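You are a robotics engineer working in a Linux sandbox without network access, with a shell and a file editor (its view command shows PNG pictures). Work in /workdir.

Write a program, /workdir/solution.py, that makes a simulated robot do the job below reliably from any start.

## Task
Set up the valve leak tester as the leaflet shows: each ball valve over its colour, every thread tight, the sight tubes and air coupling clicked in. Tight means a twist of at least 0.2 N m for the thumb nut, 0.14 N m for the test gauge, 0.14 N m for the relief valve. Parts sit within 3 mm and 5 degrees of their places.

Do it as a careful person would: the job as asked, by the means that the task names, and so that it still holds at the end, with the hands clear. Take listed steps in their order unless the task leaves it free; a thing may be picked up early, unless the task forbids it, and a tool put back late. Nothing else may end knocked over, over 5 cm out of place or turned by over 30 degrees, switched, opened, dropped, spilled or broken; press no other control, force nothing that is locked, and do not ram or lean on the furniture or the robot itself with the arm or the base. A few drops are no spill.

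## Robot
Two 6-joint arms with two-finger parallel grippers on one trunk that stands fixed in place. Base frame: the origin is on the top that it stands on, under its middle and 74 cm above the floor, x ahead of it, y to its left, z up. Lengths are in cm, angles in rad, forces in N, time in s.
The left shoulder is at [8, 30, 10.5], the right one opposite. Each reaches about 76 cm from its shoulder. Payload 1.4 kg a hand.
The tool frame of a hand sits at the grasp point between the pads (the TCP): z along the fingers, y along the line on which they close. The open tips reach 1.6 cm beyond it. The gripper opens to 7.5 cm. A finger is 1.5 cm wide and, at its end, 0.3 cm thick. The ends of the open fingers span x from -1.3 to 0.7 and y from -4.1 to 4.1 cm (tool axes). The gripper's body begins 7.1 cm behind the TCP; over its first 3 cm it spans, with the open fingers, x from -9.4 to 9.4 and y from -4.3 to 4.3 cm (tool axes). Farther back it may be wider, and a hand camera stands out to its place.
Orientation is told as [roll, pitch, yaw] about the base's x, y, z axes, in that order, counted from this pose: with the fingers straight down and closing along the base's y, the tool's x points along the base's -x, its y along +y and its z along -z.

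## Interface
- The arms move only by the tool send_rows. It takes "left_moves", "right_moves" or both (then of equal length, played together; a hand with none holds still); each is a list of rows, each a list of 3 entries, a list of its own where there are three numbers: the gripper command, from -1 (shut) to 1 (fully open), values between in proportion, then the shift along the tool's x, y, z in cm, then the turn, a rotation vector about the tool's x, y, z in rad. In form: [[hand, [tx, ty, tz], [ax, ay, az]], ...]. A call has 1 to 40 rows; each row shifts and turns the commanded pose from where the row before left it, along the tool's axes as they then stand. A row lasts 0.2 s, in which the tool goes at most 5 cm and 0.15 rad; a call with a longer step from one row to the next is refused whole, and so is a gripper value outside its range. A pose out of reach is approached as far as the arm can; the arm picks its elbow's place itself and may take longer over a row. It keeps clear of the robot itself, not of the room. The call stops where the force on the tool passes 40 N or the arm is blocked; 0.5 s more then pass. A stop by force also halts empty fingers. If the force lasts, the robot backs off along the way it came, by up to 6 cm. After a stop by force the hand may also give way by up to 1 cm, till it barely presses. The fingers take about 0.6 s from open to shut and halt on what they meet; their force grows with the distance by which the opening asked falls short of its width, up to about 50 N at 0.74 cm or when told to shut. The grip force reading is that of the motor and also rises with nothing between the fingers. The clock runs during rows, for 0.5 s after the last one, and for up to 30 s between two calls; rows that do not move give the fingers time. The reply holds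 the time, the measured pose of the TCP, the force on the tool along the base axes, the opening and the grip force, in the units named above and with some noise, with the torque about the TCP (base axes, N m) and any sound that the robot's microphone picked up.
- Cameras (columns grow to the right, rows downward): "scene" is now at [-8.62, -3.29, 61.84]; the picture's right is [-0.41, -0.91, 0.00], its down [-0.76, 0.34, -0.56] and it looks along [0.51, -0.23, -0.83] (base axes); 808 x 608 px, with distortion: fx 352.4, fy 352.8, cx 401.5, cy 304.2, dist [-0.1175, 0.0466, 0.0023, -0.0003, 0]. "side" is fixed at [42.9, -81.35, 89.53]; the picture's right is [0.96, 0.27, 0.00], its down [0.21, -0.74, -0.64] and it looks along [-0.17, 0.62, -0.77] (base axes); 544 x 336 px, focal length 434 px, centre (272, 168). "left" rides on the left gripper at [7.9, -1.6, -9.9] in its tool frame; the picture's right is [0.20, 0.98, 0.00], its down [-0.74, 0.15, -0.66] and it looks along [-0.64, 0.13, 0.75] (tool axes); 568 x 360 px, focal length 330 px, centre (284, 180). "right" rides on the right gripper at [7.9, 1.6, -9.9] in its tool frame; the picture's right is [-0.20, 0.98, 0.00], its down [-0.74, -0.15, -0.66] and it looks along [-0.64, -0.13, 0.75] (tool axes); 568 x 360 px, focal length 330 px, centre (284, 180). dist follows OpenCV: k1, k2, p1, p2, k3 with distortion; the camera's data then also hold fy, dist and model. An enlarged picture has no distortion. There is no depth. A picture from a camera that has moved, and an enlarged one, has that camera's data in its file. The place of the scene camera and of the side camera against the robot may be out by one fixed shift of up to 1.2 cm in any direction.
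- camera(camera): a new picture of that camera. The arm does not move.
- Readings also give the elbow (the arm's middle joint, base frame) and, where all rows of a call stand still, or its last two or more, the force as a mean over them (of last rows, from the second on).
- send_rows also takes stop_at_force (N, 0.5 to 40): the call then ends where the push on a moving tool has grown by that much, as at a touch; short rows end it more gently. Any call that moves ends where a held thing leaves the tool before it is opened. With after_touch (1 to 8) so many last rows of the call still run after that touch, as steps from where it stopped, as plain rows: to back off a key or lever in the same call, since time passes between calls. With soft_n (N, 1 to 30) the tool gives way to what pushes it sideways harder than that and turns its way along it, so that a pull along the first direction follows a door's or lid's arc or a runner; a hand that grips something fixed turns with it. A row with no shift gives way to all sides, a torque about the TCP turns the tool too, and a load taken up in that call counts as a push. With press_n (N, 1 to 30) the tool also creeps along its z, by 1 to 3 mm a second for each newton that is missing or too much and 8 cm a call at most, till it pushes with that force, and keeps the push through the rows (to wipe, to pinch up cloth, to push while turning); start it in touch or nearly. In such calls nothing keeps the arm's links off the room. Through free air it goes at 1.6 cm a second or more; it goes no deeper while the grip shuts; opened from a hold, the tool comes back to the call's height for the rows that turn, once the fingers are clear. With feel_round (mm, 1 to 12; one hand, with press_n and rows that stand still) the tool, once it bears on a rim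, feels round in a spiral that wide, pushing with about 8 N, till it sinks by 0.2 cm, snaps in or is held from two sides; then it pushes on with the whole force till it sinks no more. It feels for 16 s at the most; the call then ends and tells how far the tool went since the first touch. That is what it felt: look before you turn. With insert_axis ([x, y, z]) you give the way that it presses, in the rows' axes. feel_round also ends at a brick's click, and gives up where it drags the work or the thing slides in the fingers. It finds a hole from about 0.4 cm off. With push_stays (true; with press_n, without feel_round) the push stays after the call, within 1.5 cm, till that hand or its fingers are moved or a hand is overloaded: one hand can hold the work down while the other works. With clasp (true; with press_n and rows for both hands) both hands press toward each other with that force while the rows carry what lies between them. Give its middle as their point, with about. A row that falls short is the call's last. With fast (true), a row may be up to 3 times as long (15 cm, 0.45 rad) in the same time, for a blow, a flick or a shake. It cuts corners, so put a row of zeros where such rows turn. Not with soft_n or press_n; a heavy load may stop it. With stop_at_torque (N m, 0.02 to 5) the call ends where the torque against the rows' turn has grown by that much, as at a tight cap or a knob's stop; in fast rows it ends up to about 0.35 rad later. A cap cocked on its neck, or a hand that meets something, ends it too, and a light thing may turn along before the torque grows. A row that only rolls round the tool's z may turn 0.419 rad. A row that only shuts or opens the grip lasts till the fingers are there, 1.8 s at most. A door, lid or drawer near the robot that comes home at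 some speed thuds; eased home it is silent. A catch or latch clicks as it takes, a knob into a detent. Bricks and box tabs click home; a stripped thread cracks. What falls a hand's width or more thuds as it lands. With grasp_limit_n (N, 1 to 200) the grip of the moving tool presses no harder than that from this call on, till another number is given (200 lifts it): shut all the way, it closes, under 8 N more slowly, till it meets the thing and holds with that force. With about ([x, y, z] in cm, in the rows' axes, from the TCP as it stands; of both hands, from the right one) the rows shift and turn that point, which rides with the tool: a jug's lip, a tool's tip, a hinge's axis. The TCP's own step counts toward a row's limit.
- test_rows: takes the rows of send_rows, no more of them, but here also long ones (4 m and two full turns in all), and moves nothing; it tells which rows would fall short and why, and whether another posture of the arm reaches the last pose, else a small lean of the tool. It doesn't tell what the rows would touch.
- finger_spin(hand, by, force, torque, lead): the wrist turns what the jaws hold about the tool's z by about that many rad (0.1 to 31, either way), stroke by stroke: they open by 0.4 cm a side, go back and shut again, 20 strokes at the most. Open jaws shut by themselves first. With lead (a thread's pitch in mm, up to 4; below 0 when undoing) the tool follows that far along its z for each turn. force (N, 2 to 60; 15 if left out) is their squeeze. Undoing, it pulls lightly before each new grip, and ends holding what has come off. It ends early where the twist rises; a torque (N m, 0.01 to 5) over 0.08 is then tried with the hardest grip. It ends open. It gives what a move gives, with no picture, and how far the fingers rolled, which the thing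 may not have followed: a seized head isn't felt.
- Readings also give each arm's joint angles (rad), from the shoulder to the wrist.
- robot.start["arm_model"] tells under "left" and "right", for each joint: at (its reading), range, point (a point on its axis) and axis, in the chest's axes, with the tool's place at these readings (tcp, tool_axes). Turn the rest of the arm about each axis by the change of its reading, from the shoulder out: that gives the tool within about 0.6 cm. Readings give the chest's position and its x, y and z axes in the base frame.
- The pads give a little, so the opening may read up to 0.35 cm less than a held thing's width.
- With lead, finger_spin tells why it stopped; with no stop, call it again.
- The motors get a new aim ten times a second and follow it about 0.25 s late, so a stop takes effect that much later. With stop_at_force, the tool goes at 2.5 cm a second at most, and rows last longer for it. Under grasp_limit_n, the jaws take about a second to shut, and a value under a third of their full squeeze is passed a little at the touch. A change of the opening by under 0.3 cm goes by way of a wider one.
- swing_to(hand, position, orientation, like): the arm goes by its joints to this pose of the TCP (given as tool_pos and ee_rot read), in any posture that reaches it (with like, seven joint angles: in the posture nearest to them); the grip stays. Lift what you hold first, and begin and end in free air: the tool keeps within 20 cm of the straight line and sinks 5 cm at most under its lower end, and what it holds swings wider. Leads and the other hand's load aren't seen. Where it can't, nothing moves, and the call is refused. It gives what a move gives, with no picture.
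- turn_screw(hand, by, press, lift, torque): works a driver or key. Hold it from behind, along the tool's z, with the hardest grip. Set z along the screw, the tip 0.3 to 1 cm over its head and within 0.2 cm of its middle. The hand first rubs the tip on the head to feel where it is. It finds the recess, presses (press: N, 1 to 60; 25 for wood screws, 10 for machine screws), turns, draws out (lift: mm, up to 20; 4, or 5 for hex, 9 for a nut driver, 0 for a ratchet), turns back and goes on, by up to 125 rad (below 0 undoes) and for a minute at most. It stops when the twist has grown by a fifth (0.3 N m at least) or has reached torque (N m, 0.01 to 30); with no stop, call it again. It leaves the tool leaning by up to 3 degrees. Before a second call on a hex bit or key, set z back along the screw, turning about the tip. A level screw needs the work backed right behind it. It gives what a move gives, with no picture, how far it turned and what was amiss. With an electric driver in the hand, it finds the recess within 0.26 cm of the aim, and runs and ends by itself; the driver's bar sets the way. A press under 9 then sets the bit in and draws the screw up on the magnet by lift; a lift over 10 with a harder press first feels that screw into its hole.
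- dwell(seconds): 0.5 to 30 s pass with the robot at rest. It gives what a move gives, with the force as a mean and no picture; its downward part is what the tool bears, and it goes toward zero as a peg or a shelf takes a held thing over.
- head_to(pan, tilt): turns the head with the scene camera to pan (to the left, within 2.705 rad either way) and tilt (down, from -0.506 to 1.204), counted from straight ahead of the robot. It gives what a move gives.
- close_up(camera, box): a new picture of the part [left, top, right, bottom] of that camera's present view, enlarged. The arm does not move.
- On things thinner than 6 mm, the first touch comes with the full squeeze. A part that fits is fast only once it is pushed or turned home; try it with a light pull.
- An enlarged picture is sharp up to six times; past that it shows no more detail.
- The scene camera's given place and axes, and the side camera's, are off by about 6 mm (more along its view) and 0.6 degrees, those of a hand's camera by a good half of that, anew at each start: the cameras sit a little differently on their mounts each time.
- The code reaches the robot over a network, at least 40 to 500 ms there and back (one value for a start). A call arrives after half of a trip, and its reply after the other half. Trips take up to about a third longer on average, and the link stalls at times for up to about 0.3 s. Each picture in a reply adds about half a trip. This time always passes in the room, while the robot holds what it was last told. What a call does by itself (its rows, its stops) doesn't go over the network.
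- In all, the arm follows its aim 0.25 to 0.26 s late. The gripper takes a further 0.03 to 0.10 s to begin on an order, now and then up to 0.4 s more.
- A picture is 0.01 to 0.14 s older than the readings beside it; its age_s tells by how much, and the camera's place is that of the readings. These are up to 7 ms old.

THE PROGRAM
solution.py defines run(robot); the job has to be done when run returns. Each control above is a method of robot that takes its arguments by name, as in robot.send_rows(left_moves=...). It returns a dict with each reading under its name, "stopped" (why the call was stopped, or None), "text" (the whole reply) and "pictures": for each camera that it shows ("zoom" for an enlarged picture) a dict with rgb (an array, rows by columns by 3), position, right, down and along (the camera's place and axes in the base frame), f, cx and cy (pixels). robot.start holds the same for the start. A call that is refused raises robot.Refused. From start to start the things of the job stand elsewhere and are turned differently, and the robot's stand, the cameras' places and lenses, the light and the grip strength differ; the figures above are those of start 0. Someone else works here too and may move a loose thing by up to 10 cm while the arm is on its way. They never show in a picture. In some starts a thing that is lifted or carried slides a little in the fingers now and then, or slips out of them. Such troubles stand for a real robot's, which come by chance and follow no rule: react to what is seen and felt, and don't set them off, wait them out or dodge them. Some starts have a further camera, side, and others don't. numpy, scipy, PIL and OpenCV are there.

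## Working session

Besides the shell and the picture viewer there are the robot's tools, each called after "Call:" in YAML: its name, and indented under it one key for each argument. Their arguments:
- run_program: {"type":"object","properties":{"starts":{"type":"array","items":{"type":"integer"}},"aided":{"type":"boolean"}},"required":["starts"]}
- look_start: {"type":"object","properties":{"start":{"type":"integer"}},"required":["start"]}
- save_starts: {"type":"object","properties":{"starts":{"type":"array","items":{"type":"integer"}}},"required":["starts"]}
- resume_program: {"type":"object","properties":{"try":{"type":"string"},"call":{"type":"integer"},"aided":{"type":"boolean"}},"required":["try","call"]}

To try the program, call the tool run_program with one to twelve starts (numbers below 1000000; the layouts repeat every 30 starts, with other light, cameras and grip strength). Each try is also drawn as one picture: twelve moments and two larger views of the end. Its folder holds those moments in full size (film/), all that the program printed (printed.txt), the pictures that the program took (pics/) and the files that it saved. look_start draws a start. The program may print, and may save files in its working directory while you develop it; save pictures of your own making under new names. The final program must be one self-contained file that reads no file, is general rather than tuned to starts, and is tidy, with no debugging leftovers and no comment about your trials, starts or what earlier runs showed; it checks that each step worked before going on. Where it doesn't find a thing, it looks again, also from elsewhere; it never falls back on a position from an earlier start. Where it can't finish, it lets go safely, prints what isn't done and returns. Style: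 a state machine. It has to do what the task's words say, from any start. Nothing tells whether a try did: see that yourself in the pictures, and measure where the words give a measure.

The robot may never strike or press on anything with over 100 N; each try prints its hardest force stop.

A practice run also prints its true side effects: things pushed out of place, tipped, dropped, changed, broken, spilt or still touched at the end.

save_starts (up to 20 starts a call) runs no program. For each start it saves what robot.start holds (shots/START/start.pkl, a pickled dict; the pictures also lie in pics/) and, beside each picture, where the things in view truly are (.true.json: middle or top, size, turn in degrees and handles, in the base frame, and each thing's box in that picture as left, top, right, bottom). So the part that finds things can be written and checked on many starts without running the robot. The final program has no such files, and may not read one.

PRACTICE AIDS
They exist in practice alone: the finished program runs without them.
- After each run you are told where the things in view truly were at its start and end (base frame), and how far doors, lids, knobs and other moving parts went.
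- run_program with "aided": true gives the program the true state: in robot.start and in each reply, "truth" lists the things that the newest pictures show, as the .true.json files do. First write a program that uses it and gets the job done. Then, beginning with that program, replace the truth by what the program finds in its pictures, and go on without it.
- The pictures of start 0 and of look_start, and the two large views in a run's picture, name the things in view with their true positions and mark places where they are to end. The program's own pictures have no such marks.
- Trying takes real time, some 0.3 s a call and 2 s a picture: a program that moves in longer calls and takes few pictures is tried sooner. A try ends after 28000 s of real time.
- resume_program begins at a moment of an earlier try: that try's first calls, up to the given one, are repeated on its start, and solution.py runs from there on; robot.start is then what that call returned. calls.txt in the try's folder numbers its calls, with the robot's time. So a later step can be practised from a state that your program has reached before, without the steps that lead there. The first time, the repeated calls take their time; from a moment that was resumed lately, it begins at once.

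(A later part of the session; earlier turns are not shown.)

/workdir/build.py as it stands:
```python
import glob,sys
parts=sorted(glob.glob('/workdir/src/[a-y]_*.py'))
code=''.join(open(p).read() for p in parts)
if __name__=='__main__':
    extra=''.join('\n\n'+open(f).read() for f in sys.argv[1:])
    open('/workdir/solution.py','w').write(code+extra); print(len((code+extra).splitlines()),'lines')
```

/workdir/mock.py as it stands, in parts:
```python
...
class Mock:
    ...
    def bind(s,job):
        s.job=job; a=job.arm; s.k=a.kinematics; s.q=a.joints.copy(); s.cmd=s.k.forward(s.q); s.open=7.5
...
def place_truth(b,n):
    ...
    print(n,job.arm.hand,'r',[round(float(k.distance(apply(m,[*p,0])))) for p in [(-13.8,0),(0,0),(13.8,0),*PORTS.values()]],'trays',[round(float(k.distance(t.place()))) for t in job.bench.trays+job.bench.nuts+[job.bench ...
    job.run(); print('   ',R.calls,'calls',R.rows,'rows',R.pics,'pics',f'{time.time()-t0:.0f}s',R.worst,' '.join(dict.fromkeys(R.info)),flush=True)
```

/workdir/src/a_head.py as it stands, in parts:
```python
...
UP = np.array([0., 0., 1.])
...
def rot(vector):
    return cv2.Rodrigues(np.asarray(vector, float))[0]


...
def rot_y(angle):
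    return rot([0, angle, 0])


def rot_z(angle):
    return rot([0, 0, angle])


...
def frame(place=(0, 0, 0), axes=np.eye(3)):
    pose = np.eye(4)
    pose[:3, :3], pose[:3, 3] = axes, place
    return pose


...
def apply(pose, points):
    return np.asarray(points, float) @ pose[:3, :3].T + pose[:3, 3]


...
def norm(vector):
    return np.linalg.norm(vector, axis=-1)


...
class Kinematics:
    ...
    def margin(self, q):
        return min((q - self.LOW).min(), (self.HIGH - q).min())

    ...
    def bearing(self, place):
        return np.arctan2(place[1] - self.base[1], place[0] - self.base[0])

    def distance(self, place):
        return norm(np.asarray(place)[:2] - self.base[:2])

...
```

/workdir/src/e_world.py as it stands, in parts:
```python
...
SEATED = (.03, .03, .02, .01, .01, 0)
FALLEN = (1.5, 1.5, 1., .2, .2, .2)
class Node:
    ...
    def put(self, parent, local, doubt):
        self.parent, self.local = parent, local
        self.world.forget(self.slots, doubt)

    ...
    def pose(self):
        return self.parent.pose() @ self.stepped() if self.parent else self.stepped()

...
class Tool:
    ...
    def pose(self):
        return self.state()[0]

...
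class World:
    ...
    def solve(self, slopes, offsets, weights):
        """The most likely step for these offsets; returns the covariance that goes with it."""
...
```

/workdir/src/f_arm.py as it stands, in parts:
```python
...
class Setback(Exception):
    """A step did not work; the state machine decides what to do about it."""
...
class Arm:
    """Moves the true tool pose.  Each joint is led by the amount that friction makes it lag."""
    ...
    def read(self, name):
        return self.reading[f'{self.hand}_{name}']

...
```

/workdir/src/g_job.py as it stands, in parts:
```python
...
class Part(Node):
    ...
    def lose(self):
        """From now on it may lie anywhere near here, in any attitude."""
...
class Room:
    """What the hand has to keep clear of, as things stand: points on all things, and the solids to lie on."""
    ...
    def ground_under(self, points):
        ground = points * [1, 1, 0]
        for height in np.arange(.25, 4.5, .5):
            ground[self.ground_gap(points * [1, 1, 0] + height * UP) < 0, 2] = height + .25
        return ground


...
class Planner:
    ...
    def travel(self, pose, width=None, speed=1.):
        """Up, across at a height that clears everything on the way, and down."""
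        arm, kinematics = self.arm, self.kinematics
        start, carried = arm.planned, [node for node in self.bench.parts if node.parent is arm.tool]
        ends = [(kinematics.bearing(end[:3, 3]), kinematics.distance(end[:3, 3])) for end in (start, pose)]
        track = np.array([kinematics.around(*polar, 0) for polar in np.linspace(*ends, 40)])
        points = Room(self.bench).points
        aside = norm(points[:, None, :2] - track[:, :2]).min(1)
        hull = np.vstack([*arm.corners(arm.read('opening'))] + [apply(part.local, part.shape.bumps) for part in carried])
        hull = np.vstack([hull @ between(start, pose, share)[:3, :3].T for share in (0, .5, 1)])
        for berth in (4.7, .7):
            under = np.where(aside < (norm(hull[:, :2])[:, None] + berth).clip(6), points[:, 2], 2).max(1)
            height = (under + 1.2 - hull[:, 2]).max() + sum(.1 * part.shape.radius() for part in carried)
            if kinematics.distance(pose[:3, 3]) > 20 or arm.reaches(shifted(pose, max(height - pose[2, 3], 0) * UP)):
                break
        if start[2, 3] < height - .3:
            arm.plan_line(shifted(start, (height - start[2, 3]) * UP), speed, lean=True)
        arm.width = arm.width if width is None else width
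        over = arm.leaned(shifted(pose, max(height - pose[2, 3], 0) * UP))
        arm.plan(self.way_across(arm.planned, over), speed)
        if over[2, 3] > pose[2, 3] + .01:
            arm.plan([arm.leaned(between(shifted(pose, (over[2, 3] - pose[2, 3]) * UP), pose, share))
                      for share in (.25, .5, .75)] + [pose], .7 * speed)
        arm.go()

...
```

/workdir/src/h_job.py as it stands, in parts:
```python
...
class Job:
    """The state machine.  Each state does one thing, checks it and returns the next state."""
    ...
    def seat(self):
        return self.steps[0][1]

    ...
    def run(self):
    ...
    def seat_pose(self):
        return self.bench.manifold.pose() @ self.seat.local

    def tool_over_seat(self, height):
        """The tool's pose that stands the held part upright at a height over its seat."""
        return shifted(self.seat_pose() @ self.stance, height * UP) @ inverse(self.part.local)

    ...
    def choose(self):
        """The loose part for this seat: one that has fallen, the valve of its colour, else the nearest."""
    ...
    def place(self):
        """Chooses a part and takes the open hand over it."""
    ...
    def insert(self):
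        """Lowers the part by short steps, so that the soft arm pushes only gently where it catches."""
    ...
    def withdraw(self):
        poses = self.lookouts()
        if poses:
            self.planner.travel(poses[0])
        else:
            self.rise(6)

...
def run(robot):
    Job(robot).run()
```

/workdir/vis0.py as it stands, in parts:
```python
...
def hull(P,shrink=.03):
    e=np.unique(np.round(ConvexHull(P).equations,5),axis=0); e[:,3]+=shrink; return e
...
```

```bash
cd /workdir; cat par.sh; time ./par.sh mock.py $(seq 2 29); for i in $(seq 2 29); do cat tmp/o$i.txt | grep -v 'leak tester is set' | sed "s/'//g"; done
```

```text
#!/bin/bash
# par.sh script args... : runs the script once per arg, two at a time
s=$1; shift; printf '%s\n' "$@" | OMP_NUM_THREADS=1 OPENBLAS_NUM_THREADS=1 xargs -P2 -I{} sh -c "python3 $s {} > tmp/o{}.txt 2>&1"
2 left r [27, 20, 22, 29, 26, 26] trays [37, 23, 41, 43, 43, 36]
    347 calls 3573 rows 98 pics 32s {self: (3.2, sight tube 2, pick_up), finger: (0.3, sight tube 2, insert), body: (4.8, ball valve 6, insert), wall: (2.6, gauge, place), fground: (0.4, ball valve 6, insert), bground: (4.8, clamp plate, pick_up)} plate:-0.15/0.9
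3 left r [20, 10, 14, 20, 16, 17] trays [29, 28, 35, 43, 36, 27]
    455 calls 3963 rows 98 pics 40s {self: (0.8, thumb nut 2, run_down), finger: (0.4, ball valve 6, insert), body: (1.0, clamp plate, let_go), wall: (-0.2, clamp plate, pick_up), fground: (0.4, ball valve 6, insert), bground: (2.3, ball valve 4, insert)} valve:0.15 valve:0.60 valve:0.30 plate:-0.45/6.7 nut[1.2,0.1] nut[1.2,0.2] rel[1.9,0.0] tube:-0.15
4 left r [28, 21, 23, 30, 27, 27] trays [20, 27, 40, 44, 34, 39]
    346 calls 3569 rows 98 pics 29s {self: (2.4, ball valve 2, pick_up), finger: (0.4, ball valve 5, insert), body: (5.1, clamp plate, insert), fground: (0.4, ball valve 5, insert), bground: (3.7, thumb nut 1, pick_up), wall: (2.8, sight tube 4, pick_up)} plate:-0.15/0.9
5 left r [27, 18, 17, 27, 23, 22] trays [39, 18, 32, 45, 41, 36]
    348 calls 3613 rows 98 pics 30s {self: (2.2, thumb nut 2, run_down), finger: (0.4, sight tube 2, insert), body: (5.1, clamp plate, insert), fground: (0.4, ball valve 2, insert), bground: (5.3, clamp plate, pick_up), wall: (3.7, sight tube 5, place)} plate:-0.15/0.9
6 right r [30, 29, 35, 35, 36, 38] trays [17, 37, 56, 45, 36, 45]
    351 calls 3536 rows 98 pics 28s {self: (2.7, ball valve 4, pick_up), finger: (0.4, ball valve 6, insert), body: (4.3, air coupling, insert), fground: (0.4, ball valve 6, insert), bground: (3.7, thumb nut 1, pick_up), wall: (2.5, ball valve 5, pick_up)} plate:-0.15/0.9 gauge:-0.45 relie:-0.30 coupl:-0.60
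7 right r [29, 27, 32, 33, 34, 36] trays [19, 36, 42, 49, 38, 47]
    347 calls 3584 rows 98 pics 31s {self: (2.0, ball valve 6, pick_up), finger: (0.6, ball valve 2, pick_up), body: (3.0, air coupling, pick_up), fground: (0.5, thumb nut 1, pick_up), bground: (5.2, thumb nut 2, pick_up), wall: (3.0, clamp plate, pick_up)} valve:0.15
8 left r [26, 16, 15, 26, 22, 21] trays [37, 24, 34, 47, 45, 32]
    394 calls 3726 rows 99 pics 31s {self: (1.6, thumb nut 2, run_down), finger: (0.4, ball valve 6, insert), body: (4.6, gauge, pick_up), wall: (5.3, gauge, pick_up), fground: (0.3, clamp plate, let_go), bground: (4.8, clamp plate, pick_up)} plate:-0.15/0.9 nut[1.8,0.1] nut[1.7,0.1]
9 left r [28, 21, 22, 30, 27, 27] trays [36, 27, 45, 46, 43, 37]
    352 calls 3630 rows 99 pics 30s {self: (2.4, None, calibrate), finger: (0.4, sight tube 2, insert), body: (4.7, clamp plate, pick_up), fground: (0.3, clamp plate, let_go), bground: (4.8, clamp plate, pick_up), wall: (3.3, gauge, place)} plate:-0.15/0.9
10 left r [20, 10, 14, 20, 16, 17] trays [32, 27, 39, 39, 36, 28]
    457 calls 4008 rows 98 pics 31s {self: (0.8, thumb nut 2, run_down), finger: (0.4, ball valve 6, insert), body: (1.0, clamp plate, let_go), wall: (2.3, gauge, pick_up), fground: (0.4, ball valve 6, insert), bground: (1.7, clamp plate, pick_up)} valve:0.15 valve:0.60 valve:0.30 plate:-0.45/6.7 nut[1.2,0.1] nut[1.2,0.2] rel[1.9,0.0] tube:-0.15 tube:-0.30
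11 right r [27, 29, 36, 33, 35, 38] trays [16, 34, 51, 33, 47, 48]
    348 calls 3513 rows 99 pics 29s {self: (2.2, ball valve 5, pick_up), finger: (0.4, ball valve 5, insert), body: (4.5, ball valve 1, pick_up), fground: (0.3, clamp plate, let_go), bground: (4.8, clamp plate, pick_up), wall: (1.8, thumb nut 1, place)} plate:-0.15/0.9 nut:-0.15 gauge:-0.30 relie:-0.15 coupl:-0.45
12 left r [27, 20, 21, 29, 26, 26] trays [33, 31, 43, 36, 45, 38]
    353 calls 3637 rows 98 pics 32s {self: (3.7, None, calibrate), finger: (0.4, sight tube 2, insert), body: (4.7, clamp plate, pick_up), fground: (0.4, ball valve 6, insert), bground: (4.8, clamp plate, pick_up), wall: (3.8, gauge, place)} plate:-0.15/0.9
13 left r [27, 21, 22, 29, 27, 27] trays [26, 21, 34, 37, 43, 36]
    346 calls 3562 rows 98 pics 31s {self: (2.4, None, calibrate), finger: (0.3, sight tube 2, insert), body: (4.7, clamp plate, pick_up), wall: (2.8, sight tube 6, place), fground: (0.5, thumb nut 1, pick_up), bground: (4.8, clamp plate, pick_up)} plate:-0.15/0.9
14 left r [27, 20, 22, 29, 27, 27] trays [25, 26, 40, 41, 38, 39]
    348 calls 3571 rows 98 pics 31s {self: (2.4, None, calibrate), finger: (0.3, sight tube 2, insert), body: (5.1, clamp plate, insert), wall: (4.4, gauge, pick_up), fground: (0.4, ball valve 5, insert), bground: (4.8, clamp plate, pick_up)} plate:-0.15/0.9
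15 left r [19, 10, 15, 19, 16, 17] trays [35, 27, 31, 40, 32, 27]
Setback: a place is out of reach.
Setback: a place is out of reach.
Setback: a place is out of reach.
Setback: a place is out of reach.
Setback: a place is out of reach.
Setback: a place is out of reach.
Setback: a place is out of reach.
Setback: a place is out of reach.
Setback: a place is out of reach.
Not done: place sight tube 4
Not done: place sight tube 5
Not done: place sight tube 6
Not done: park 
Not done: survey 
    517 calls 4024 rows 107 pics 66s {self: (0.5, clamp plate, let_go), finger: (0.3, sight tube 3, insert), body: (1.0, clamp plate, let_go), wall: (2.6, air coupling, pick_up), fground: (0.5, thumb nut 2, pick_up), bground: (3.8, clamp plate, let_go)} valve:0.15 valve:0.45 valve:0.30 plate:-0.45/6.7 nut[1.2,0.2] rel[1.7,0.1] tube:-0.15 
     WAY tube lean 0 grip -0 w2.05 tool 0 cost 0.0 rest False 8s 
     WAY tube lean 0 grip -0 w2.05 tool 0 cost 0.0 rest False 9s
16 left r [26, 20, 22, 29, 26, 26] trays [33, 23, 40, 36, 40, 38]
    346 calls 3557 rows 98 pics 30s {self: (3.0, sight tube 2, pick_up), finger: (0.3, sight tube 2, insert), body: (4.8, ball valve 6, insert), fground: (0.4, ball valve 6, insert), bground: (5.2, thumb nut 1, pick_up), wall: (3.7, air coupling, pick_up)} plate:-0.15/0.9
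17 left r [28, 20, 21, 29, 26, 26] trays [33, 28, 35, 39, 41, 35]
    349 calls 3567 rows 99 pics 32s {self: (4.1, ball valve 5, insert), finger: (0.4, sight tube 2, insert), body: (4.7, clamp plate, pick_up), wall: (5.6, gauge, place), fground: (0.3, clamp plate, let_go), bground: (4.8, clamp plate, pick_up)} plate:-0.15/0.9
18 left r [27, 20, 22, 29, 26, 26] trays [34, 30, 41, 49, 38, 39]
    349 calls 3596 rows 98 pics 31s {self: (3.6, None, calibrate), finger: (0.3, sight tube 2, insert), body: (4.7, air coupling, pick_up), wall: (3.5, gauge, place), fground: (0.4, ball valve 6, insert), bground: (4.8, clamp plate, pick_up)} plate:-0.15/0.9
19 left r [21, 12, 14, 21, 18, 18] trays [22, 26, 30, 38, 39, 29]
    422 calls 3797 rows 98 pics 38s {self: (1.2, thumb nut 2, run_down), finger: (0.4, sight tube 3, insert), body: (1.7, clamp plate, insert), wall: (2.0, None, calibrate), fground: (0.5, thumb nut 2, pick_up), bground: (3.4, clamp plate, pick_up)} valve:0.15 plate:-0.45/3.7 nut[1.3,0.1] nut[1.2,0.2] tube:0.15
20 left r [27, 20, 21, 29, 26, 26] trays [36, 20, 39, 45, 41, 39]
    351 calls 3588 rows 99 pics 34s {self: (3.1, sight tube 3, pick_up), finger: (0.4, sight tube 2, insert), body: (4.8, clamp plate, let_go), wall: (3.8, gauge, pick_up), fground: (0.3, clamp plate, let_go), bground: (5.1, clamp plate, pick_up)} plate:-0.15/0.9
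21 left r [28, 18, 15, 27, 23, 21] trays [36, 19, 35, 44, 45, 34]
    414 calls 3802 rows 98 pics 32s {self: (1.6, thumb nut 2, run_down), finger: (0.3, sight tube 2, insert), body: (4.8, clamp plate, pick_up), fground: (0.4, ball valve 6, insert), bground: (4.8, clamp plate, pick_up), wall: (3.9, air coupling, pick_up)} plate:-0.15/0.9 nut[1.4,0.1] nut[1.2,0.2]
22 left r [28, 21, 22, 30, 27, 27] trays [35, 24, 38, 47, 38, 37]
    349 calls 3586 rows 98 pics 29s {self: (2.4, None, calibrate), finger: (0.4, sight tube 2, insert), body: (5.1, clamp plate, insert), wall: (4.2, sight tube 5, place), fground: (0.4, ball valve 3, insert), bground: (4.8, clamp plate, pick_up)} plate:-0.15/0.9
23 left r [27, 21, 23, 29, 27, 28] trays [31, 25, 39, 44, 47, 35]
    349 calls 3528 rows 99 pics 24s {self: (3.7, sight tube 5, pick_up), finger: (0.4, ball valve 5, insert), body: (4.8, clamp plate, let_go), fground: (0.3, clamp plate, let_go), bground: (4.8, clamp plate, pick_up), wall: (3.7, sight tube 5, place)} plate:-0.15/0.9 nut:-0.15
24 left r [28, 21, 22, 29, 27, 27] trays [34, 23, 45, 47, 41, 34]
    351 calls 3658 rows 99 pics 26s {self: (2.4, None, calibrate), finger: (0.4, sight tube 2, insert), body: (4.7, clamp plate, pick_up), fground: (0.3, clamp plate, let_go), bground: (4.8, clamp plate, pick_up), wall: (4.3, relief valve, pick_up)} plate:-0.15/0.9
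25 left r [27, 21, 22, 29, 27, 27] trays [31, 28, 46, 42, 48, 37]
    352 calls 3661 rows 98 pics 29s {self: (2.4, None, calibrate), finger: (0.3, sight tube 2, insert), body: (4.7, clamp plate, pick_up), fground: (0.4, ball valve 5, insert), bground: (4.8, clamp plate, pick_up), wall: (2.4, gauge, pick_up)} plate:-0.15/0.9 coupl:0.15
26 left r [26, 16, 15, 26, 21, 20] trays [42, 20, 32, 47, 44, 36]
    394 calls 3719 rows 98 pics 30s {self: (1.6, thumb nut 2, run_down), finger: (0.4, sight tube 2, insert), body: (5.1, clamp plate, insert), wall: (8.6, sight tube 5, place), fground: (0.5, thumb nut 2, pick_up), bground: (6.1, clamp plate, pick_up)} valve:-0.15 plate:-0.15/0.9 nut[1.7,0.1] nut[1.5,0.2]
27 left r [26, 20, 23, 29, 26, 27] trays [29, 31, 46, 40, 33, 34]
    350 calls 3607 rows 98 pics 28s {self: (3.6, None, calibrate), finger: (0.4, ball valve 5, insert), body: (4.6, gauge, pick_up), fground: (0.4, ball valve 5, insert), bground: (4.8, clamp plate, pick_up), wall: (2.8, relief valve, pick_up)} plate:-0.15/0.9 coupl:-0.15
28 left r [26, 16, 15, 26, 21, 20] trays [35, 24, 34, 40, 43, 34]
    447 calls 3911 rows 98 pics 28s {self: (1.8, thumb nut 2, run_down), finger: (0.3, sight tube 2, insert), body: (4.1, gauge, pick_up), fground: (0.4, ball valve 5, insert), bground: (4.8, clamp plate, pick_up), wall: (4.6, relief valve, pick_up)} plate:-0.15/0.9 nut[1.2,0.2]
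29 left r [27, 17, 15, 26, 22, 20] trays [29, 23, 36, 45, 38, 31]
    423 calls 3803 rows 98 pics 28s {self: (1.5, thumb nut 2, run_down), finger: (0.3, sight tube 2, insert), body: (4.7, clamp plate, pick_up), fground: (0.4, ball valve 4, insert), bground: (4.8, clamp plate, pick_up), wall: (3.3, gauge, pick_up)} plate:-0.15/0.9 nut[1.3,0.1] nut[1.2,0.2]
real	7m43.494s
user	14m52.484s
sys	0m4.393s
```

```bash
cd /workdir; cat > tmp/m15.py <<'E'
import sys; sys.path.insert(0,'/workdir'); import os; os.chdir('/workdir')
src=open('mock.py').read().split("if __name__=='__main__':")[0]
exec(src)
import traceback
_init=Setback.__init__
def ini(s,*a):
    _init(s,*a); print([f'{x.name}:{x.lineno}' for x in traceback.extract_stack()[3:-1]],job.seat and job.seat.label,job.arm.planned[:3,3],job.arm.joints)
Setback.__init__=ini
n=int(sys.argv[1]); R=Mock(n); R.info=[]; R.key=None; job=Job(R); R.bind(job); place_truth(job.bench,n); Job.SETBACKS_PER_STEP=2; job.run()
E
python3 tmp/m15.py 15; diff <(sed -n '/def travel/,/def way_across/p' tmp/src_025/g_job.py) <(sed -n '/def travel/,/def way_across/p' src/g_job.py)
```

```text
['carry:1945', 'travel:1596', 'leaned:1026'] sight tube 4 [18.05  4.11 16.84] [-1.11  0.19  1.44  1.46  1.57  0.15]
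Setback: a place is out of reach.
['carry:1945', 'travel:1596', 'leaned:1026'] sight tube 4 [18.05  4.11 17.34] [-1.11  0.17  1.44  1.46  1.57  0.15]
Setback: a place is out of reach.
Not done: place sight tube 4
Not done: place sight tube 5
Not done: place sight tube 6
Not done: park 
Not done: survey 
7c7
<         points = self.bench.obstacles()
---
>         points = Room(self.bench).points
8a9,10
>         hull = np.vstack([*arm.corners(arm.read('opening'))] + [apply(part.local, part.shape.bumps) for part in carried])
>         hull = np.vstack([hull @ between(start, pose, share)[:3, :3].T for share in (0, .5, 1)])
10,12c12,13
<             needs = [(6, FINGERTIP)] + [(norm(part.shape.bumps[:, :2]).max() + berth,
<                                          part.local[2, 3] + min(part.kind.lead_in, 1.7)) for part in carried]
<             height = max(points[aside < radius, 2].max(initial=2) + 1.2 + hanging for radius, hanging in needs)
---
>             under = np.where(aside < (norm(hull[:, :2])[:, None] + berth).clip(6), points[:, 2], 2).max(1)
>             height = (under + 1.2 - hull[:, 2]).max() + sum(.1 * part.shape.radius() for part in carried)
```

```bash
cd /workdir; cat >> tmp/m15.py <<'E'
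a=job.arm; k=a.kinematics
import pickle
p=job.seat_pose(); print(p[:3,3],k.distance(p[:3,3]))
for h in np.arange(10,20,1.):
    print(h,[ (round(t,2),round(k.margin(k.solve(k.pose(p[:3,3]*[1,1,0]+h*UP,y,t))),2)) for y,t in ((0,0),(0,.3),(0,-.3),(0,.6),(1.57,0),(-1.57,0),(1.9,0))])
print(job.stance, k.solve(job.tool_over_seat(2.5)), job.tool_over_seat(2.5))
E
python3 tmp/m15.py 15 | tail -22
```

```text
Not done: place sight tube 5
Not done: place sight tube 6
Not done: park 
Not done: survey 
[15.23 30.6   4.3 ] 9.249481066524758
10.0 [(0, np.float64(0.17)), (0.3, np.float64(0.24)), (-0.3, np.float64(0.08)), (0.6, np.float64(0.29)), (0, np.float64(0.08)), (0, np.float64(0.08)), (0, np.float64(0.04))]
11.0 [(0, np.float64(0.13)), (0.3, np.float64(0.21)), (-0.3, np.float64(0.04)), (0.6, np.float64(0.27)), (0, np.float64(0.04)), (0, np.float64(0.04)), (0, np.float64(0.0))]
12.0 [(0, np.float64(0.09)), (0.3, np.float64(0.18)), (-0.3, np.float64(0.0)), (0.6, np.float64(0.25)), (0, np.float64(0.01)), (0, np.float64(0.01)), (0, np.float64(-0.03))]
13.0 [(0, np.float64(0.06)), (0.3, np.float64(0.15)), (-0.3, np.float64(-0.04)), (0.6, np.float64(0.23)), (0, np.float64(-0.03)), (0, np.float64(-0.03)), (0, np.float64(-0.07))]
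14.0 [(0, np.float64(0.02)), (0.3, np.float64(0.12)), (-0.3, np.float64(-0.08)), (0.6, np.float64(0.21)), (0, np.float64(-0.06)), (0, np.float64(-0.06)), (0, np.float64(-0.1))]
15.0 [(0, np.float64(-0.02)), (0.3, np.float64(0.09)), (-0.3, np.float64(-0.12)), (0.6, np.float64(0.19)), (0, np.float64(-0.09)), (0, np.float64(-0.09)), (0, np.float64(-0.13))]
16.0 [(0, np.float64(-0.05)), (0.3, np.float64(0.06)), (-0.3, np.float64(-0.16)), (0.6, np.float64(0.17)), (0, np.float64(-0.13)), (0, np.float64(-0.13)), (0, np.float64(-0.16))]
17.0 [(0, np.float64(-0.09)), (0.3, np.float64(0.03)), (-0.3, np.float64(-0.2)), (0.6, np.float64(0.15)), (0, np.float64(-0.16)), (0, np.float64(-0.16)), (0, np.float64(-0.2))]
18.0 [(0, np.float64(-0.12)), (0.3, np.float64(-0.0)), (-0.3, np.float64(-0.24)), (0.6, np.float64(0.13)), (0, np.float64(-0.19)), (0, np.float64(-0.19)), (0, np.float64(-0.23))]
19.0 [(0, np.float64(-0.16)), (0.3, np.float64(-0.03)), (-0.3, np.float64(-0.28)), (0.6, np.float64(0.11)), (0, np.float64(-0.23)), (0, np.float64(-0.23)), (0, np.float64(-0.26))]
[[ 0.72 -0.69  0.    0.  ]
 [ 0.69  0.72  0.    0.  ]
 [ 0.    0.    1.    0.  ]
 [ 0.    0.    0.    1.  ]] [ 1.71  2.13  0.24  3.91  1.57 -1.82] [[-0.93  0.37  0.   -4.49]
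 [-0.37 -0.93  0.   75.34]
 [ 0.    0.    1.    5.85]
 [ 0.    0.    0.    1.  ]]
```

```bash
cd /workdir; cat > tmp/m15b.py <<'E'
import sys; sys.path.insert(0,'/workdir'); import os; os.chdir('/workdir')
src=open('mock.py').read().split("if __name__=='__main__':")[0]
exec(src)
_l=Arm.leaned
def l(a,pose):
    try: return _l(a,pose)
    except Setback:
        k=a.kinematics; b=k.bearing(pose[:3,3]); print(pose,k.distance(pose[:3,3]),b,a.tool.errors)
        for lean in np.arange(-.2,1.3,.1):
            c=frame(pose[:3, 3], rot(-lean * rot_z(b)[:, 1]) @ pose[:3, :3]); q=k.solve(c); print(round(lean,1),q,round(k.margin(q),2))
        sys.exit()
Arm.leaned=l
n=int(sys.argv[1]); R=Mock(n); R.info=[]; R.key=None; job=Job(R); R.bind(job); place_truth(job.bench,n); Job.SETBACKS_PER_STEP=2; job.run()
E
python3 tmp/m15b.py 15
```

```text
[[-0.69  0.72 -0.   15.23]
 [ 0.72  0.69  0.   30.6 ]
 [ 0.    0.   -1.   16.84]
 [ 0.    0.    0.    1.  ]] 9.249481066524757 0.06491408401860312 [[0. 0. 0. 0. 0. 0.]
 [0. 0. 0. 0. 0. 0.]
 [0. 0. 0. 0. 0. 0.]
 [0. 0. 0. 0. 0. 0.]]
-0.2 [-0.15 -0.37  2.    1.72  1.53 -0.66] -0.18
-0.1 [-0.18 -0.45  2.02  1.68  1.55 -0.63] -0.14
0.0 [-0.21 -0.54  2.04  1.64  1.57 -0.6 ] -0.1
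0.1 [-0.25 -0.62  2.06  1.6   1.6  -0.56] -0.07
0.2 [-0.3  -0.7   2.09  1.56  1.64 -0.51] -0.03
0.3 [-0.38 -0.78  2.12  1.53  1.7  -0.44] 0.0
0.4 [-0.49 -0.86  2.15  1.51  1.78 -0.35] 0.03
0.5 [-0.67 -0.93  2.18  1.5   1.9  -0.21] 0.03
0.6 [-0.93 -0.97  2.21  1.55  2.06  0.03] -0.01
0.7 [-1.3  -0.95  2.23  1.7   2.25  0.43] -0.16
0.8 [-1.71 -0.87  2.27  1.95  2.35  0.99] -0.42
0.9 [-2.05 -0.78  2.34  2.16  2.31  1.47] -0.62
1.0 [-2.27 -0.7   2.41  2.25  2.23  1.75] -0.72
1.1 [-2.41 -0.63  2.48  2.29  2.15  1.93] -0.76
1.2 [-2.5  -0.56  2.54  2.3   2.1   2.04] -0.76
```

```bash
cd /workdir; python3 - <<'E'
p='src/g_job.py'; s=open(p).read()
s=s.replace("""        for berth in (4.7, .7):
            under = np.where(aside < (norm(hull[:, :2])[:, None] + berth).clip(6), points[:, 2], 2).max(1)""","""        for berth in (4.7, .7) if carried else (4.7,):
            under = np.where(aside < norm(hull[:, :2])[:, None] + berth, points[:, 2], 2).max(1)""")
open(p,'w').write(s)
E
./par.sh mock.py 15 3 10 19; for i in 15 3 10 19; do cat tmp/o$i.txt | sed "s/'//g"; done; cat t14.py; ls runs/025/* | head -60
```

```text
15 left r [19, 10, 15, 19, 16, 17] trays [35, 27, 31, 40, 32, 27]
The leak tester is set up.
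    470 calls 3950 rows 98 pics 32s {self: (0.5, clamp plate, let_go), finger: (0.3, sight tube 3, insert), body: (1.0, clamp plate, let_go), wall: (2.6, air coupling, pick_up), fground: (0.5, thumb nut 2, pick_up), bground: (3.8, clamp plate, let_go)} valve:0.15 valve:0.45 valve:0.30 plate:-0.45/6.7 nut[1.2,0.2] rel[1.7,0.1] tube:-0.15
3 left r [20, 10, 14, 20, 16, 17] trays [29, 28, 35, 43, 36, 27]
The leak tester is set up.
    455 calls 3931 rows 98 pics 36s {self: (0.8, thumb nut 2, run_down), finger: (0.4, ball valve 6, insert), body: (1.0, clamp plate, let_go), wall: (-0.2, clamp plate, pick_up), fground: (0.4, ball valve 6, insert), bground: (2.3, ball valve 4, insert)} valve:0.15 valve:0.60 valve:0.30 plate:-0.45/6.7 nut[1.2,0.1] nut[1.2,0.2] rel[1.9,0.0] tube:-0.15
10 left r [20, 10, 14, 20, 16, 17] trays [32, 27, 39, 39, 36, 28]
The leak tester is set up.
    457 calls 3974 rows 98 pics 25s {self: (0.8, thumb nut 2, run_down), finger: (0.4, ball valve 6, insert), body: (1.0, clamp plate, let_go), wall: (2.3, gauge, pick_up), fground: (0.4, ball valve 6, insert), bground: (1.7, clamp plate, pick_up)} valve:0.15 valve:0.60 valve:0.30 plate:-0.45/6.7 nut[1.2,0.1] nut[1.2,0.2] rel[1.9,0.0] tube:-0.15 tube:-0.30
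19 left r [21, 12, 14, 21, 18, 18] trays [22, 26, 30, 38, 39, 29]
The leak tester is set up.
    422 calls 3769 rows 98 pics 27s {self: (1.2, thumb nut 2, run_down), finger: (0.4, sight tube 3, insert), body: (1.7, clamp plate, insert), wall: (2.0, None, calibrate), fground: (0.5, thumb nut 2, pick_up), bground: (3.4, clamp plate, pick_up)} valve:0.15 plate:-0.45/3.7 nut[1.3,0.1] nut[1.2,0.2] tube:0.15
from mont import mont
exec(open('off.py').read())
World.fit=_fit; View.__init__=_view
def fresh(job):
    for q in job.bench.parts:
        q.shape=q.kind.model()
        if 'colour' in q.__dict__: q.votes=q.__dict__.pop('colour')
    return job
ZC={}
def zoom_for(s,i,yaw):
    if s not in ZC:
        ZC[s]={hash(cv2.imread(f).tobytes()):f for f in glob.glob(f'/workdir/runs/025_start{s}/pics/*zoom.png')}
    return pic(ZC[s][hash(cv2.imread(f'/workdir/runs/025_start{s}/d{i}_{yaw}.png').tobytes())])
def load(s,i,k):
    d=pickle.load(open(f'/workdir/runs/025_start{s}/drop_{i}.pkl','rb')); p,jb=d['views'][k]; job=fresh(loads_job(jb)); b=job.bench; part=b.parts[d['index']]
    part.shape.spots[part.shape.spots[:,6]==ANY_VALVE,6]=part.colour
    cam='scene' if k>1 else b.arm.hand; eye=b.scene_camera if k>1 else b.arm.camera
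    return d,job,b,part,View(p,b.mats.get(cam,b.mats['scene']),eye)
def overlay(b,view,part,size=9,px=300):
    z=view.rgb[:,:,::-1]; c=view.project(apply(part.pose(),part.shape.bumps.mean(0))); k=px/(size*view.focal/apply(inverse(view.eye.pose()),part.place())[2])
    M=np.array([[k,0,px/2-k*c[0]],[0,k,px/2-k*c[1]]]); o=cv2.warpAffine(z,M,(px,px),flags=cv2.INTER_CUBIC)
    o=np.clip(o*1.4,0,255).astype(np.uint8)
    for p in b.world.sights(view,[part])[0].edge_pixels()[0]: cv2.circle(o,tuple(np.round((M@[*p,1])*16).astype(int)),14,(0,255,255),-1,cv2.LINE_AA,4)
    return o
STARTS=(0,1,2,3,4,6,9,12,17,19,20,25)
if __name__=='__main__':
  ims=[];lab=[]
  for i in map(int,sys.argv[1].split(',')):
    for s in STARTS:
        if not os.path.exists(f'/workdir/runs/025_start{s}/drop_{i}.pkl'): continue
        for k in (0,1,2):
            d,job,b,part,view=load(s,i,k); t0=time.process_time()
            cl=b.clues(view,part,d['at']); t1=time.process_time(); t=d['truth']
            txt=f"{s} {i} {k} truth {t and (t['centre'],t['tilt'])} clues "+' '.join(f'{v*100:.1f}@{p[0]:.0f},{p[1]:.0f}' for v,p in cl[:3])
            if cl:
                place=cl[0][1]
                if t: place=min((p for v,p in cl),key=lambda p:norm(p[:2]-t['centre'][:2]))
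                z=View(zoom_for(s,i,(1.2,-1.2)[k]) if k<2 else d['views'][3][0],view.mat,view.eye)
                depth=apply(inverse(view.eye.pose()),place)[2]
                if not z.contains(z.project(place),1.9*z.focal/depth) or k<2 and part.name=='tube': z=view
                m,pose=b.recognise(z,part,place)
                if m:
                    part.put(None,pose,FALLEN); ims.append(overlay(b,z,part,36 if part.name=='plate' else 8,210)); lab.append(f'{s}/{i}/{k} {m:.2f} {np.degrees(lean_of(pose)):.0f}/{t and t["tilt"]} {"" if z is not view else "raw"}')
                    txt+=f' => {m:.2f} tilt {np.degrees(lean_of(pose)):.0f} at {np.round(apply(pose,part.shape.bumps.mean(0)),1)}'
            print(txt,f'{t1-t0:.1f}s {time.process_time()-t1:.1f}s',flush=True)
  mont(ims,f'/workdir/tmp/m{sys.argv[1]}.png',8,None,lab)ls: cannot access 'runs/025/*': No such file or directory
```

```bash
cd /workdir; cat > mock2.py <<'E'
import sys
src=open('mock.py').read().split("if __name__=='__main__':")[0]
exec(src)
CASES={'valve':(0,62,119),'nut':(0,90,180),'gauge':(48,90,180),'relief valve':(71,180),'coupling':(90,),'tube':(93,180)}
n=int(sys.argv[1]); rng=np.random.default_rng(n)
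for name,leans in CASES.items():
  for lean in leans:
    t0=time.time(); R=Mock(n); R.info=[]; R.key=None; job=Job(R); R.bind(job); b=job.bench; place_truth(b,n)
    want={'valve':'ball valve 4','nut':'thumb nut 2','coupling':'air coupling','tube':'sight tube 4'}.get(name,name)
    while not (job.seat and job.seat.label==want):
        if job.step==job.place: job.seat.part=p=job.choose(); p.put(b.manifold,job.seat.local,SEATED)
        job.steps.pop(0)
    del job.steps[1:]
    part=job.seat.part=job.choose(); src_=part.place(); part.lose(); room=Room(b); axes=rot_z(rng.uniform(0,7))@rot_y(np.radians(lean))
    for _ in range(1000):
        f=rng.uniform(); xy=f*src_+(1-f)*job.seat_pose()[:3,3]+rng.normal(size=3)*3; pts=apply(frame(xy*[1,1,0],axes),part.shape.bumps)
        g=room.ground_under(pts)[:,2]
        if np.ptp(g)<.1 and norm(pts[:,None,:2]-room.points[room.points[:,2]>g[0]+.5][:,:2]).min()>.1 and b.arm.kinematics.distance(xy)>9: break
    part.put(None,frame(xy*[1,1,0]+(g[0]-pts[:,2].min())*UP,axes),FALLEN)
    job.withdraw(); R.worst={}
    def search(s): raise SystemExit
    Job.search=search
    print(n,name,lean,'at',xy[:2].round(0),'ground',g[0],'dist',round(b.arm.kinematics.distance(xy)),end=' ')
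    try: job.run()
    except SystemExit: print('-> search')
    print('   ',' '.join(R.info),'\n    ',{k:(v[0],v[2]) for k,v in R.worst.items() if v[0]<{'finger':.2,'fground':.1}.get(k,1)},f'{time.time()-t0:.0f}s',flush=True)
E
time ./par.sh mock2.py 1 0; cat tmp/o1.txt tmp/o0.txt | grep -v '^ *$'
```

```text
1 valve 0 at [19. 53.] ground 2.5 dist 26 The leak tester is set up.
     WAY valve lean 0 grip -0 w1.3 tool 0 cost 0.0 rest False 2s 
     {} 3s
Traceback (most recent call last):
  File "/workdir/mock2.py", line 8, in <module>
    t0=time.time(); R=Mock(n); R.info=[]; R.key=None; job=Job(R); R.bind(job); b=job.bench; place_truth(b,n)
                                                          ~~~^^^
  File "<string>", line 1657, in __init__
  File "<string>", line 1261, in __init__
TypeError: search() takes 1 positional argument but 6 were given
0 valve 0 at [  7. -13.] ground 2.5 dist 17 The leak tester is set up.
     WAY valve lean 0 grip -0 w1.3 tool 0 cost 0.0 rest False 2s 
     {} 3s
Traceback (most recent call last):
  File "/workdir/mock2.py", line 8, in <module>
    t0=time.time(); R=Mock(n); R.info=[]; R.key=None; job=Job(R); R.bind(job); b=job.bench; place_truth(b,n)
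                                                          ~~~^^^
  File "<string>", line 1657, in __init__
  File "<string>", line 1261, in __init__
TypeError: search() takes 1 positional argument but 6 were given
real	0m3.924s
user	0m7.122s
sys	0m0.322s
```

```bash
cd /workdir; sed -i 's/    def search(s): raise SystemExit/    def _search(s): raise SystemExit/; s/Job.search=search/Job.search=_search/' mock2.py; time ./par.sh mock2.py 1 0; cat tmp/o1.txt tmp/o0.txt | grep -v '^ *$'
```

```text
1 valve 0 at [19. 53.] ground 2.5 dist 26 The leak tester is set up.
     WAY valve lean 0 grip -0 w1.3 tool 0 cost 0.0 rest False 2s 
     {} 3s
1 valve 62 at [20. 55.] ground 2.5 dist 28 The leak tester is set up.
     WAY valve lean 62 grip 6 w1.3 tool 56 cost 0.0 rest False 11s 
     {} 12s
1 valve 119 at [19. 45.] ground 0.0 dist 20 The leak tester is set up.
     WAY valve lean 119 grip 80 w1.16 tool 39 cost 0.0 rest 62 19s 
     WAY valve lean 62 grip 57 w1.3 tool 6 cost 0.0 rest 62 11s 
     WAY valve lean 62 grip 6 w1.3 tool 56 cost 0.1 rest False 10s 
     {'fground': (-0.7, 'lay_down')} 43s
1 nut 0 at [36. 51.] ground 0.0 dist 36 The leak tester is set up.
     WAY nut lean 0 grip -0 w2.75 tool 0 cost 0.0 rest False 3s 
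     {} 5s
1 nut 90 at [36. 44.] ground -0.0 dist 33 The leak tester is set up.
     WAY nut lean 90 grip -86 w2.75 tool 11 cost 0.0 rest 90 12s 
     WAY nut lean 90 grip 40 w2.75 tool 50 cost 0.0 rest False 12s 
     {'fground': (0.0, 'lay_down')} 26s
1 nut 180 at [40. 35.] ground -0.0 dist 34 The leak tester is set up.
     WAY nut lean 180 grip -143 w2.75 tool 37 cost 30.8 rest 90 14s 
     WAY nut lean 90 grip -63 w2.75 tool 27 cost 0.0 rest False 10s 
     {'fground': (-0.4, 'pick_up'), 'bground': (0.7, 'pick_up'), 'wall': (-0.8, 'place')} 26s
1 gauge 48 at [32. 31.] ground 3.0 dist 26 The leak tester is set up.
     WAY gauge lean 48 grip -0 w4.2 tool 48 cost 0.9 rest False 14s 
     {} 15s
1 gauge 90 at [36. 33.] ground -0.0 dist 30 The leak tester is set up.
     WAY gauge lean 90 grip 80 w4.2 tool 19 cost 24.5 rest 48 24s 
     WAY gauge lean 48 grip 34 w4.2 tool 14 cost 0.0 rest False 14s 
     {'finger': (0.1, 'pick_up'), 'fground': (-0.2, 'pick_up'), 'bground': (0.9, 'lay_down')} 40s
1 gauge 180 at [38. 26.] ground -0.0 dist 32 The leak tester is set up.
     WAY gauge lean 180 grip -149 w4.2 tool 31 cost 5.1 rest 90 26s 
     WAY gauge lean 90 grip -63 w4.2 tool 28 cost 0.1 rest False 24s 
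     {'bground': (0.4, 'lay_down'), 'wall': (0.4, 'place')} 53s
1 relief valve 71 at [32. 10.] ground -0.0 dist 33 The leak tester is set up.
     WAY relief valve lean 71 grip -52 w2.6 tool 24 cost 0.0 rest 0 10s 
     WAY relief valve lean 0 grip -0 w2.6 tool 0 cost 0.0 rest False 2s 
     {} 14s
1 relief valve 180 at [33. 30.] ground 3.0 dist 27 The leak tester is set up.
     WAY relief valve lean 180 grip -143 w2.6 tool 37 cost 0.2 rest 90 18s 
     WAY relief valve lean 90 grip -63 w2.6 tool 27 cost 0.0 rest False 19s 
     {'fground': (-0.4, 'lay_down'), 'bground': (0.7, 'lay_down')} 38s
1 coupling 90 at [36. 14.] ground -0.0 dist 34 The leak tester is set up.
     WAY coupling lean 90 grip 40 w1.7 tool 50 cost 3.8 rest 0 12s 
     WAY coupling lean 0 grip -0 w1.7 tool 0 cost 0.0 rest False 3s 
     {} 16s
1 tube 93 at [21.  9.] ground 1.5 dist 26 The leak tester is set up.
     WAY tube lean 93 grip 57 w2.05 tool 36 cost 3.7 rest 0 25s 
     WAY tube lean 0 grip -0 w2.05 tool 0 cost 0.0 rest False 9s 
     {'bground': (0.5, 'lay_down')} 36s
1 tube 180 at [18. 22.] ground -0.0 dist 15 The leak tester is set up.
     WAY tube lean 180 grip -138 w2.55 tool 42 cost 0.0 rest 93 22s 
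     WAY tube lean 93 grip -63 w2.05 tool 30 cost 0.6 rest 0 17s 
     WAY tube lean 0 grip -0 w2.05 tool 0 cost 0.0 rest False 9s 
     {'self': (-0.7, 'place'), 'fground': (-0.3, 'lay_down')} 50s
0 valve 0 at [  7. -13.] ground 2.5 dist 17 The leak tester is set up.
     WAY valve lean 0 grip -0 w1.3 tool 0 cost 0.0 rest False 3s 
     {} 4s
0 valve 62 at [ 18. -12.] ground -0.0 dist 21 The leak tester is set up.
     WAY valve lean 62 grip -63 w1.3 tool 3 cost 0.0 rest 62 10s 
     WAY valve lean 62 grip 6 w1.3 tool 56 cost 0.0 rest False 9s 
     {} 20s
0 valve 119 at [  7. -12.] ground 2.5 dist 18 The leak tester is set up.
     WAY valve lean 119 grip -103 w1.3 tool 17 cost 1.6 rest 62 16s 
     WAY valve lean 62 grip 23 w1.3 tool 39 cost 0.3 rest False 10s 
     {} 28s
0 nut 0 at [41. -3.] ground 0.0 dist 45 The leak tester is set up.
     WAY nut lean 0 grip -6 w2.75 tool 6 cost 0.0 rest False 3s 
     {} 5s
0 nut 90 at [37. 11.] ground -0.0 dist 52 The leak tester is set up.
     WAY nut lean 90 grip 34 w2.75 tool 56 cost 0.0 rest False 10s 
     {} 11s
0 nut 180 at [31.  1.] ground -0.0 dist 40 The leak tester is set up.
     WAY nut lean 180 grip -143 w2.75 tool 37 cost 29.6 rest 90 10s 
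     WAY nut lean 90 grip -57 w2.75 tool 33 cost 0.0 rest False 9s 
     {'fground': (-0.4, 'pick_up'), 'bground': (0.7, 'pick_up')} 22s
0 gauge 48 at [ 62. -38.] ground -0.0 dist 57 The leak tester is set up.
     WAY gauge lean 48 grip -0 w4.2 tool 48 cost 0.0 rest False 13s 
     {} 14s
0 gauge 90 at [ 44. -14.] ground -0.0 dist 41 The leak tester is set up.
     WAY gauge lean 90 grip -92 w4.2 tool 9 cost 1.5 rest 48 19s 
     WAY gauge lean 48 grip 11 w4.2 tool 37 cost 0.0 rest False 12s 
     {} 32s
0 gauge 180 at [ 46. -14.] ground -0.0 dist 43 The leak tester is set up.
     WAY gauge lean 180 grip 126 w4.2 tool 54 cost 8.3 rest 90 22s 
     WAY gauge lean 90 grip -69 w4.2 tool 22 cost 0.0 rest 48 18s 
     WAY gauge lean 48 grip -0 w4.2 tool 48 cost 0.0 rest False 12s 
     {} 55s
0 relief valve 71 at [ 41. -16.] ground 3.0 dist 37 The leak tester is set up.
     WAY relief valve lean 71 grip -57 w2.6 tool 15 cost 0.0 rest 0 12s 
     WAY relief valve lean 0 grip -0 w2.6 tool 0 cost 0.0 rest False 3s 
     {} 17s
0 relief valve 180 at [ 39. -14.] ground 3.0 dist 37 The leak tester is set up.
     WAY relief valve lean 180 grip 115 w2.6 tool 65 cost 0.0 rest 90 17s 
     WAY relief valve lean 90 grip 34 w2.6 tool 56 cost 0.5 rest False 17s 
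     {'fground': (-0.2, 'lay_down')} 35s
0 coupling 90 at [ 65. -30.] ground -0.0 dist 59 The leak tester is set up.
     WAY coupling lean 90 grip -126 w1.7 tool 36 cost 5.7 rest 90 10s 
     WAY coupling lean 90 grip -63 w1.7 tool 27 cost 2.5 rest False 10s 
     {'self': (-1.5, 'carry'), 'fground': (-0.7, 'lay_down')} 21s
0 tube 93 at [ 44. -33.] ground -0.0 dist 38 The leak tester is set up.
     WAY tube lean 93 grip -92 w2.05 tool 9 cost 3.7 rest 93 18s 
     WAY tube lean 93 grip -57 w2.05 tool 36 cost 0.0 rest 0 19s 
     WAY tube lean 0 grip -0 w2.05 tool 0 cost 0.0 rest False 7s 
     {'finger': (-0.1, 'place'), 'fground': (-0.2, 'lay_down')} 46s
0 tube 180 at [ 43. -38.] ground 1.5 dist 38 The leak tester is set up.
     WAY tube lean 180 grip 120 w2.55 tool 60 cost 0.0 rest 93 18s 
     WAY tube lean 93 grip 57 w2.05 tool 36 cost 0.0 rest 0 14s 
     WAY tube lean 0 grip -0 w2.05 tool 0 cost 0.0 rest False 5s 
     {'fground': (-0.2, 'lay_down'), 'bground': (0.5, 'lay_down')} 40s
real	6m16.609s
user	11m58.920s
sys	0m1.735s
```

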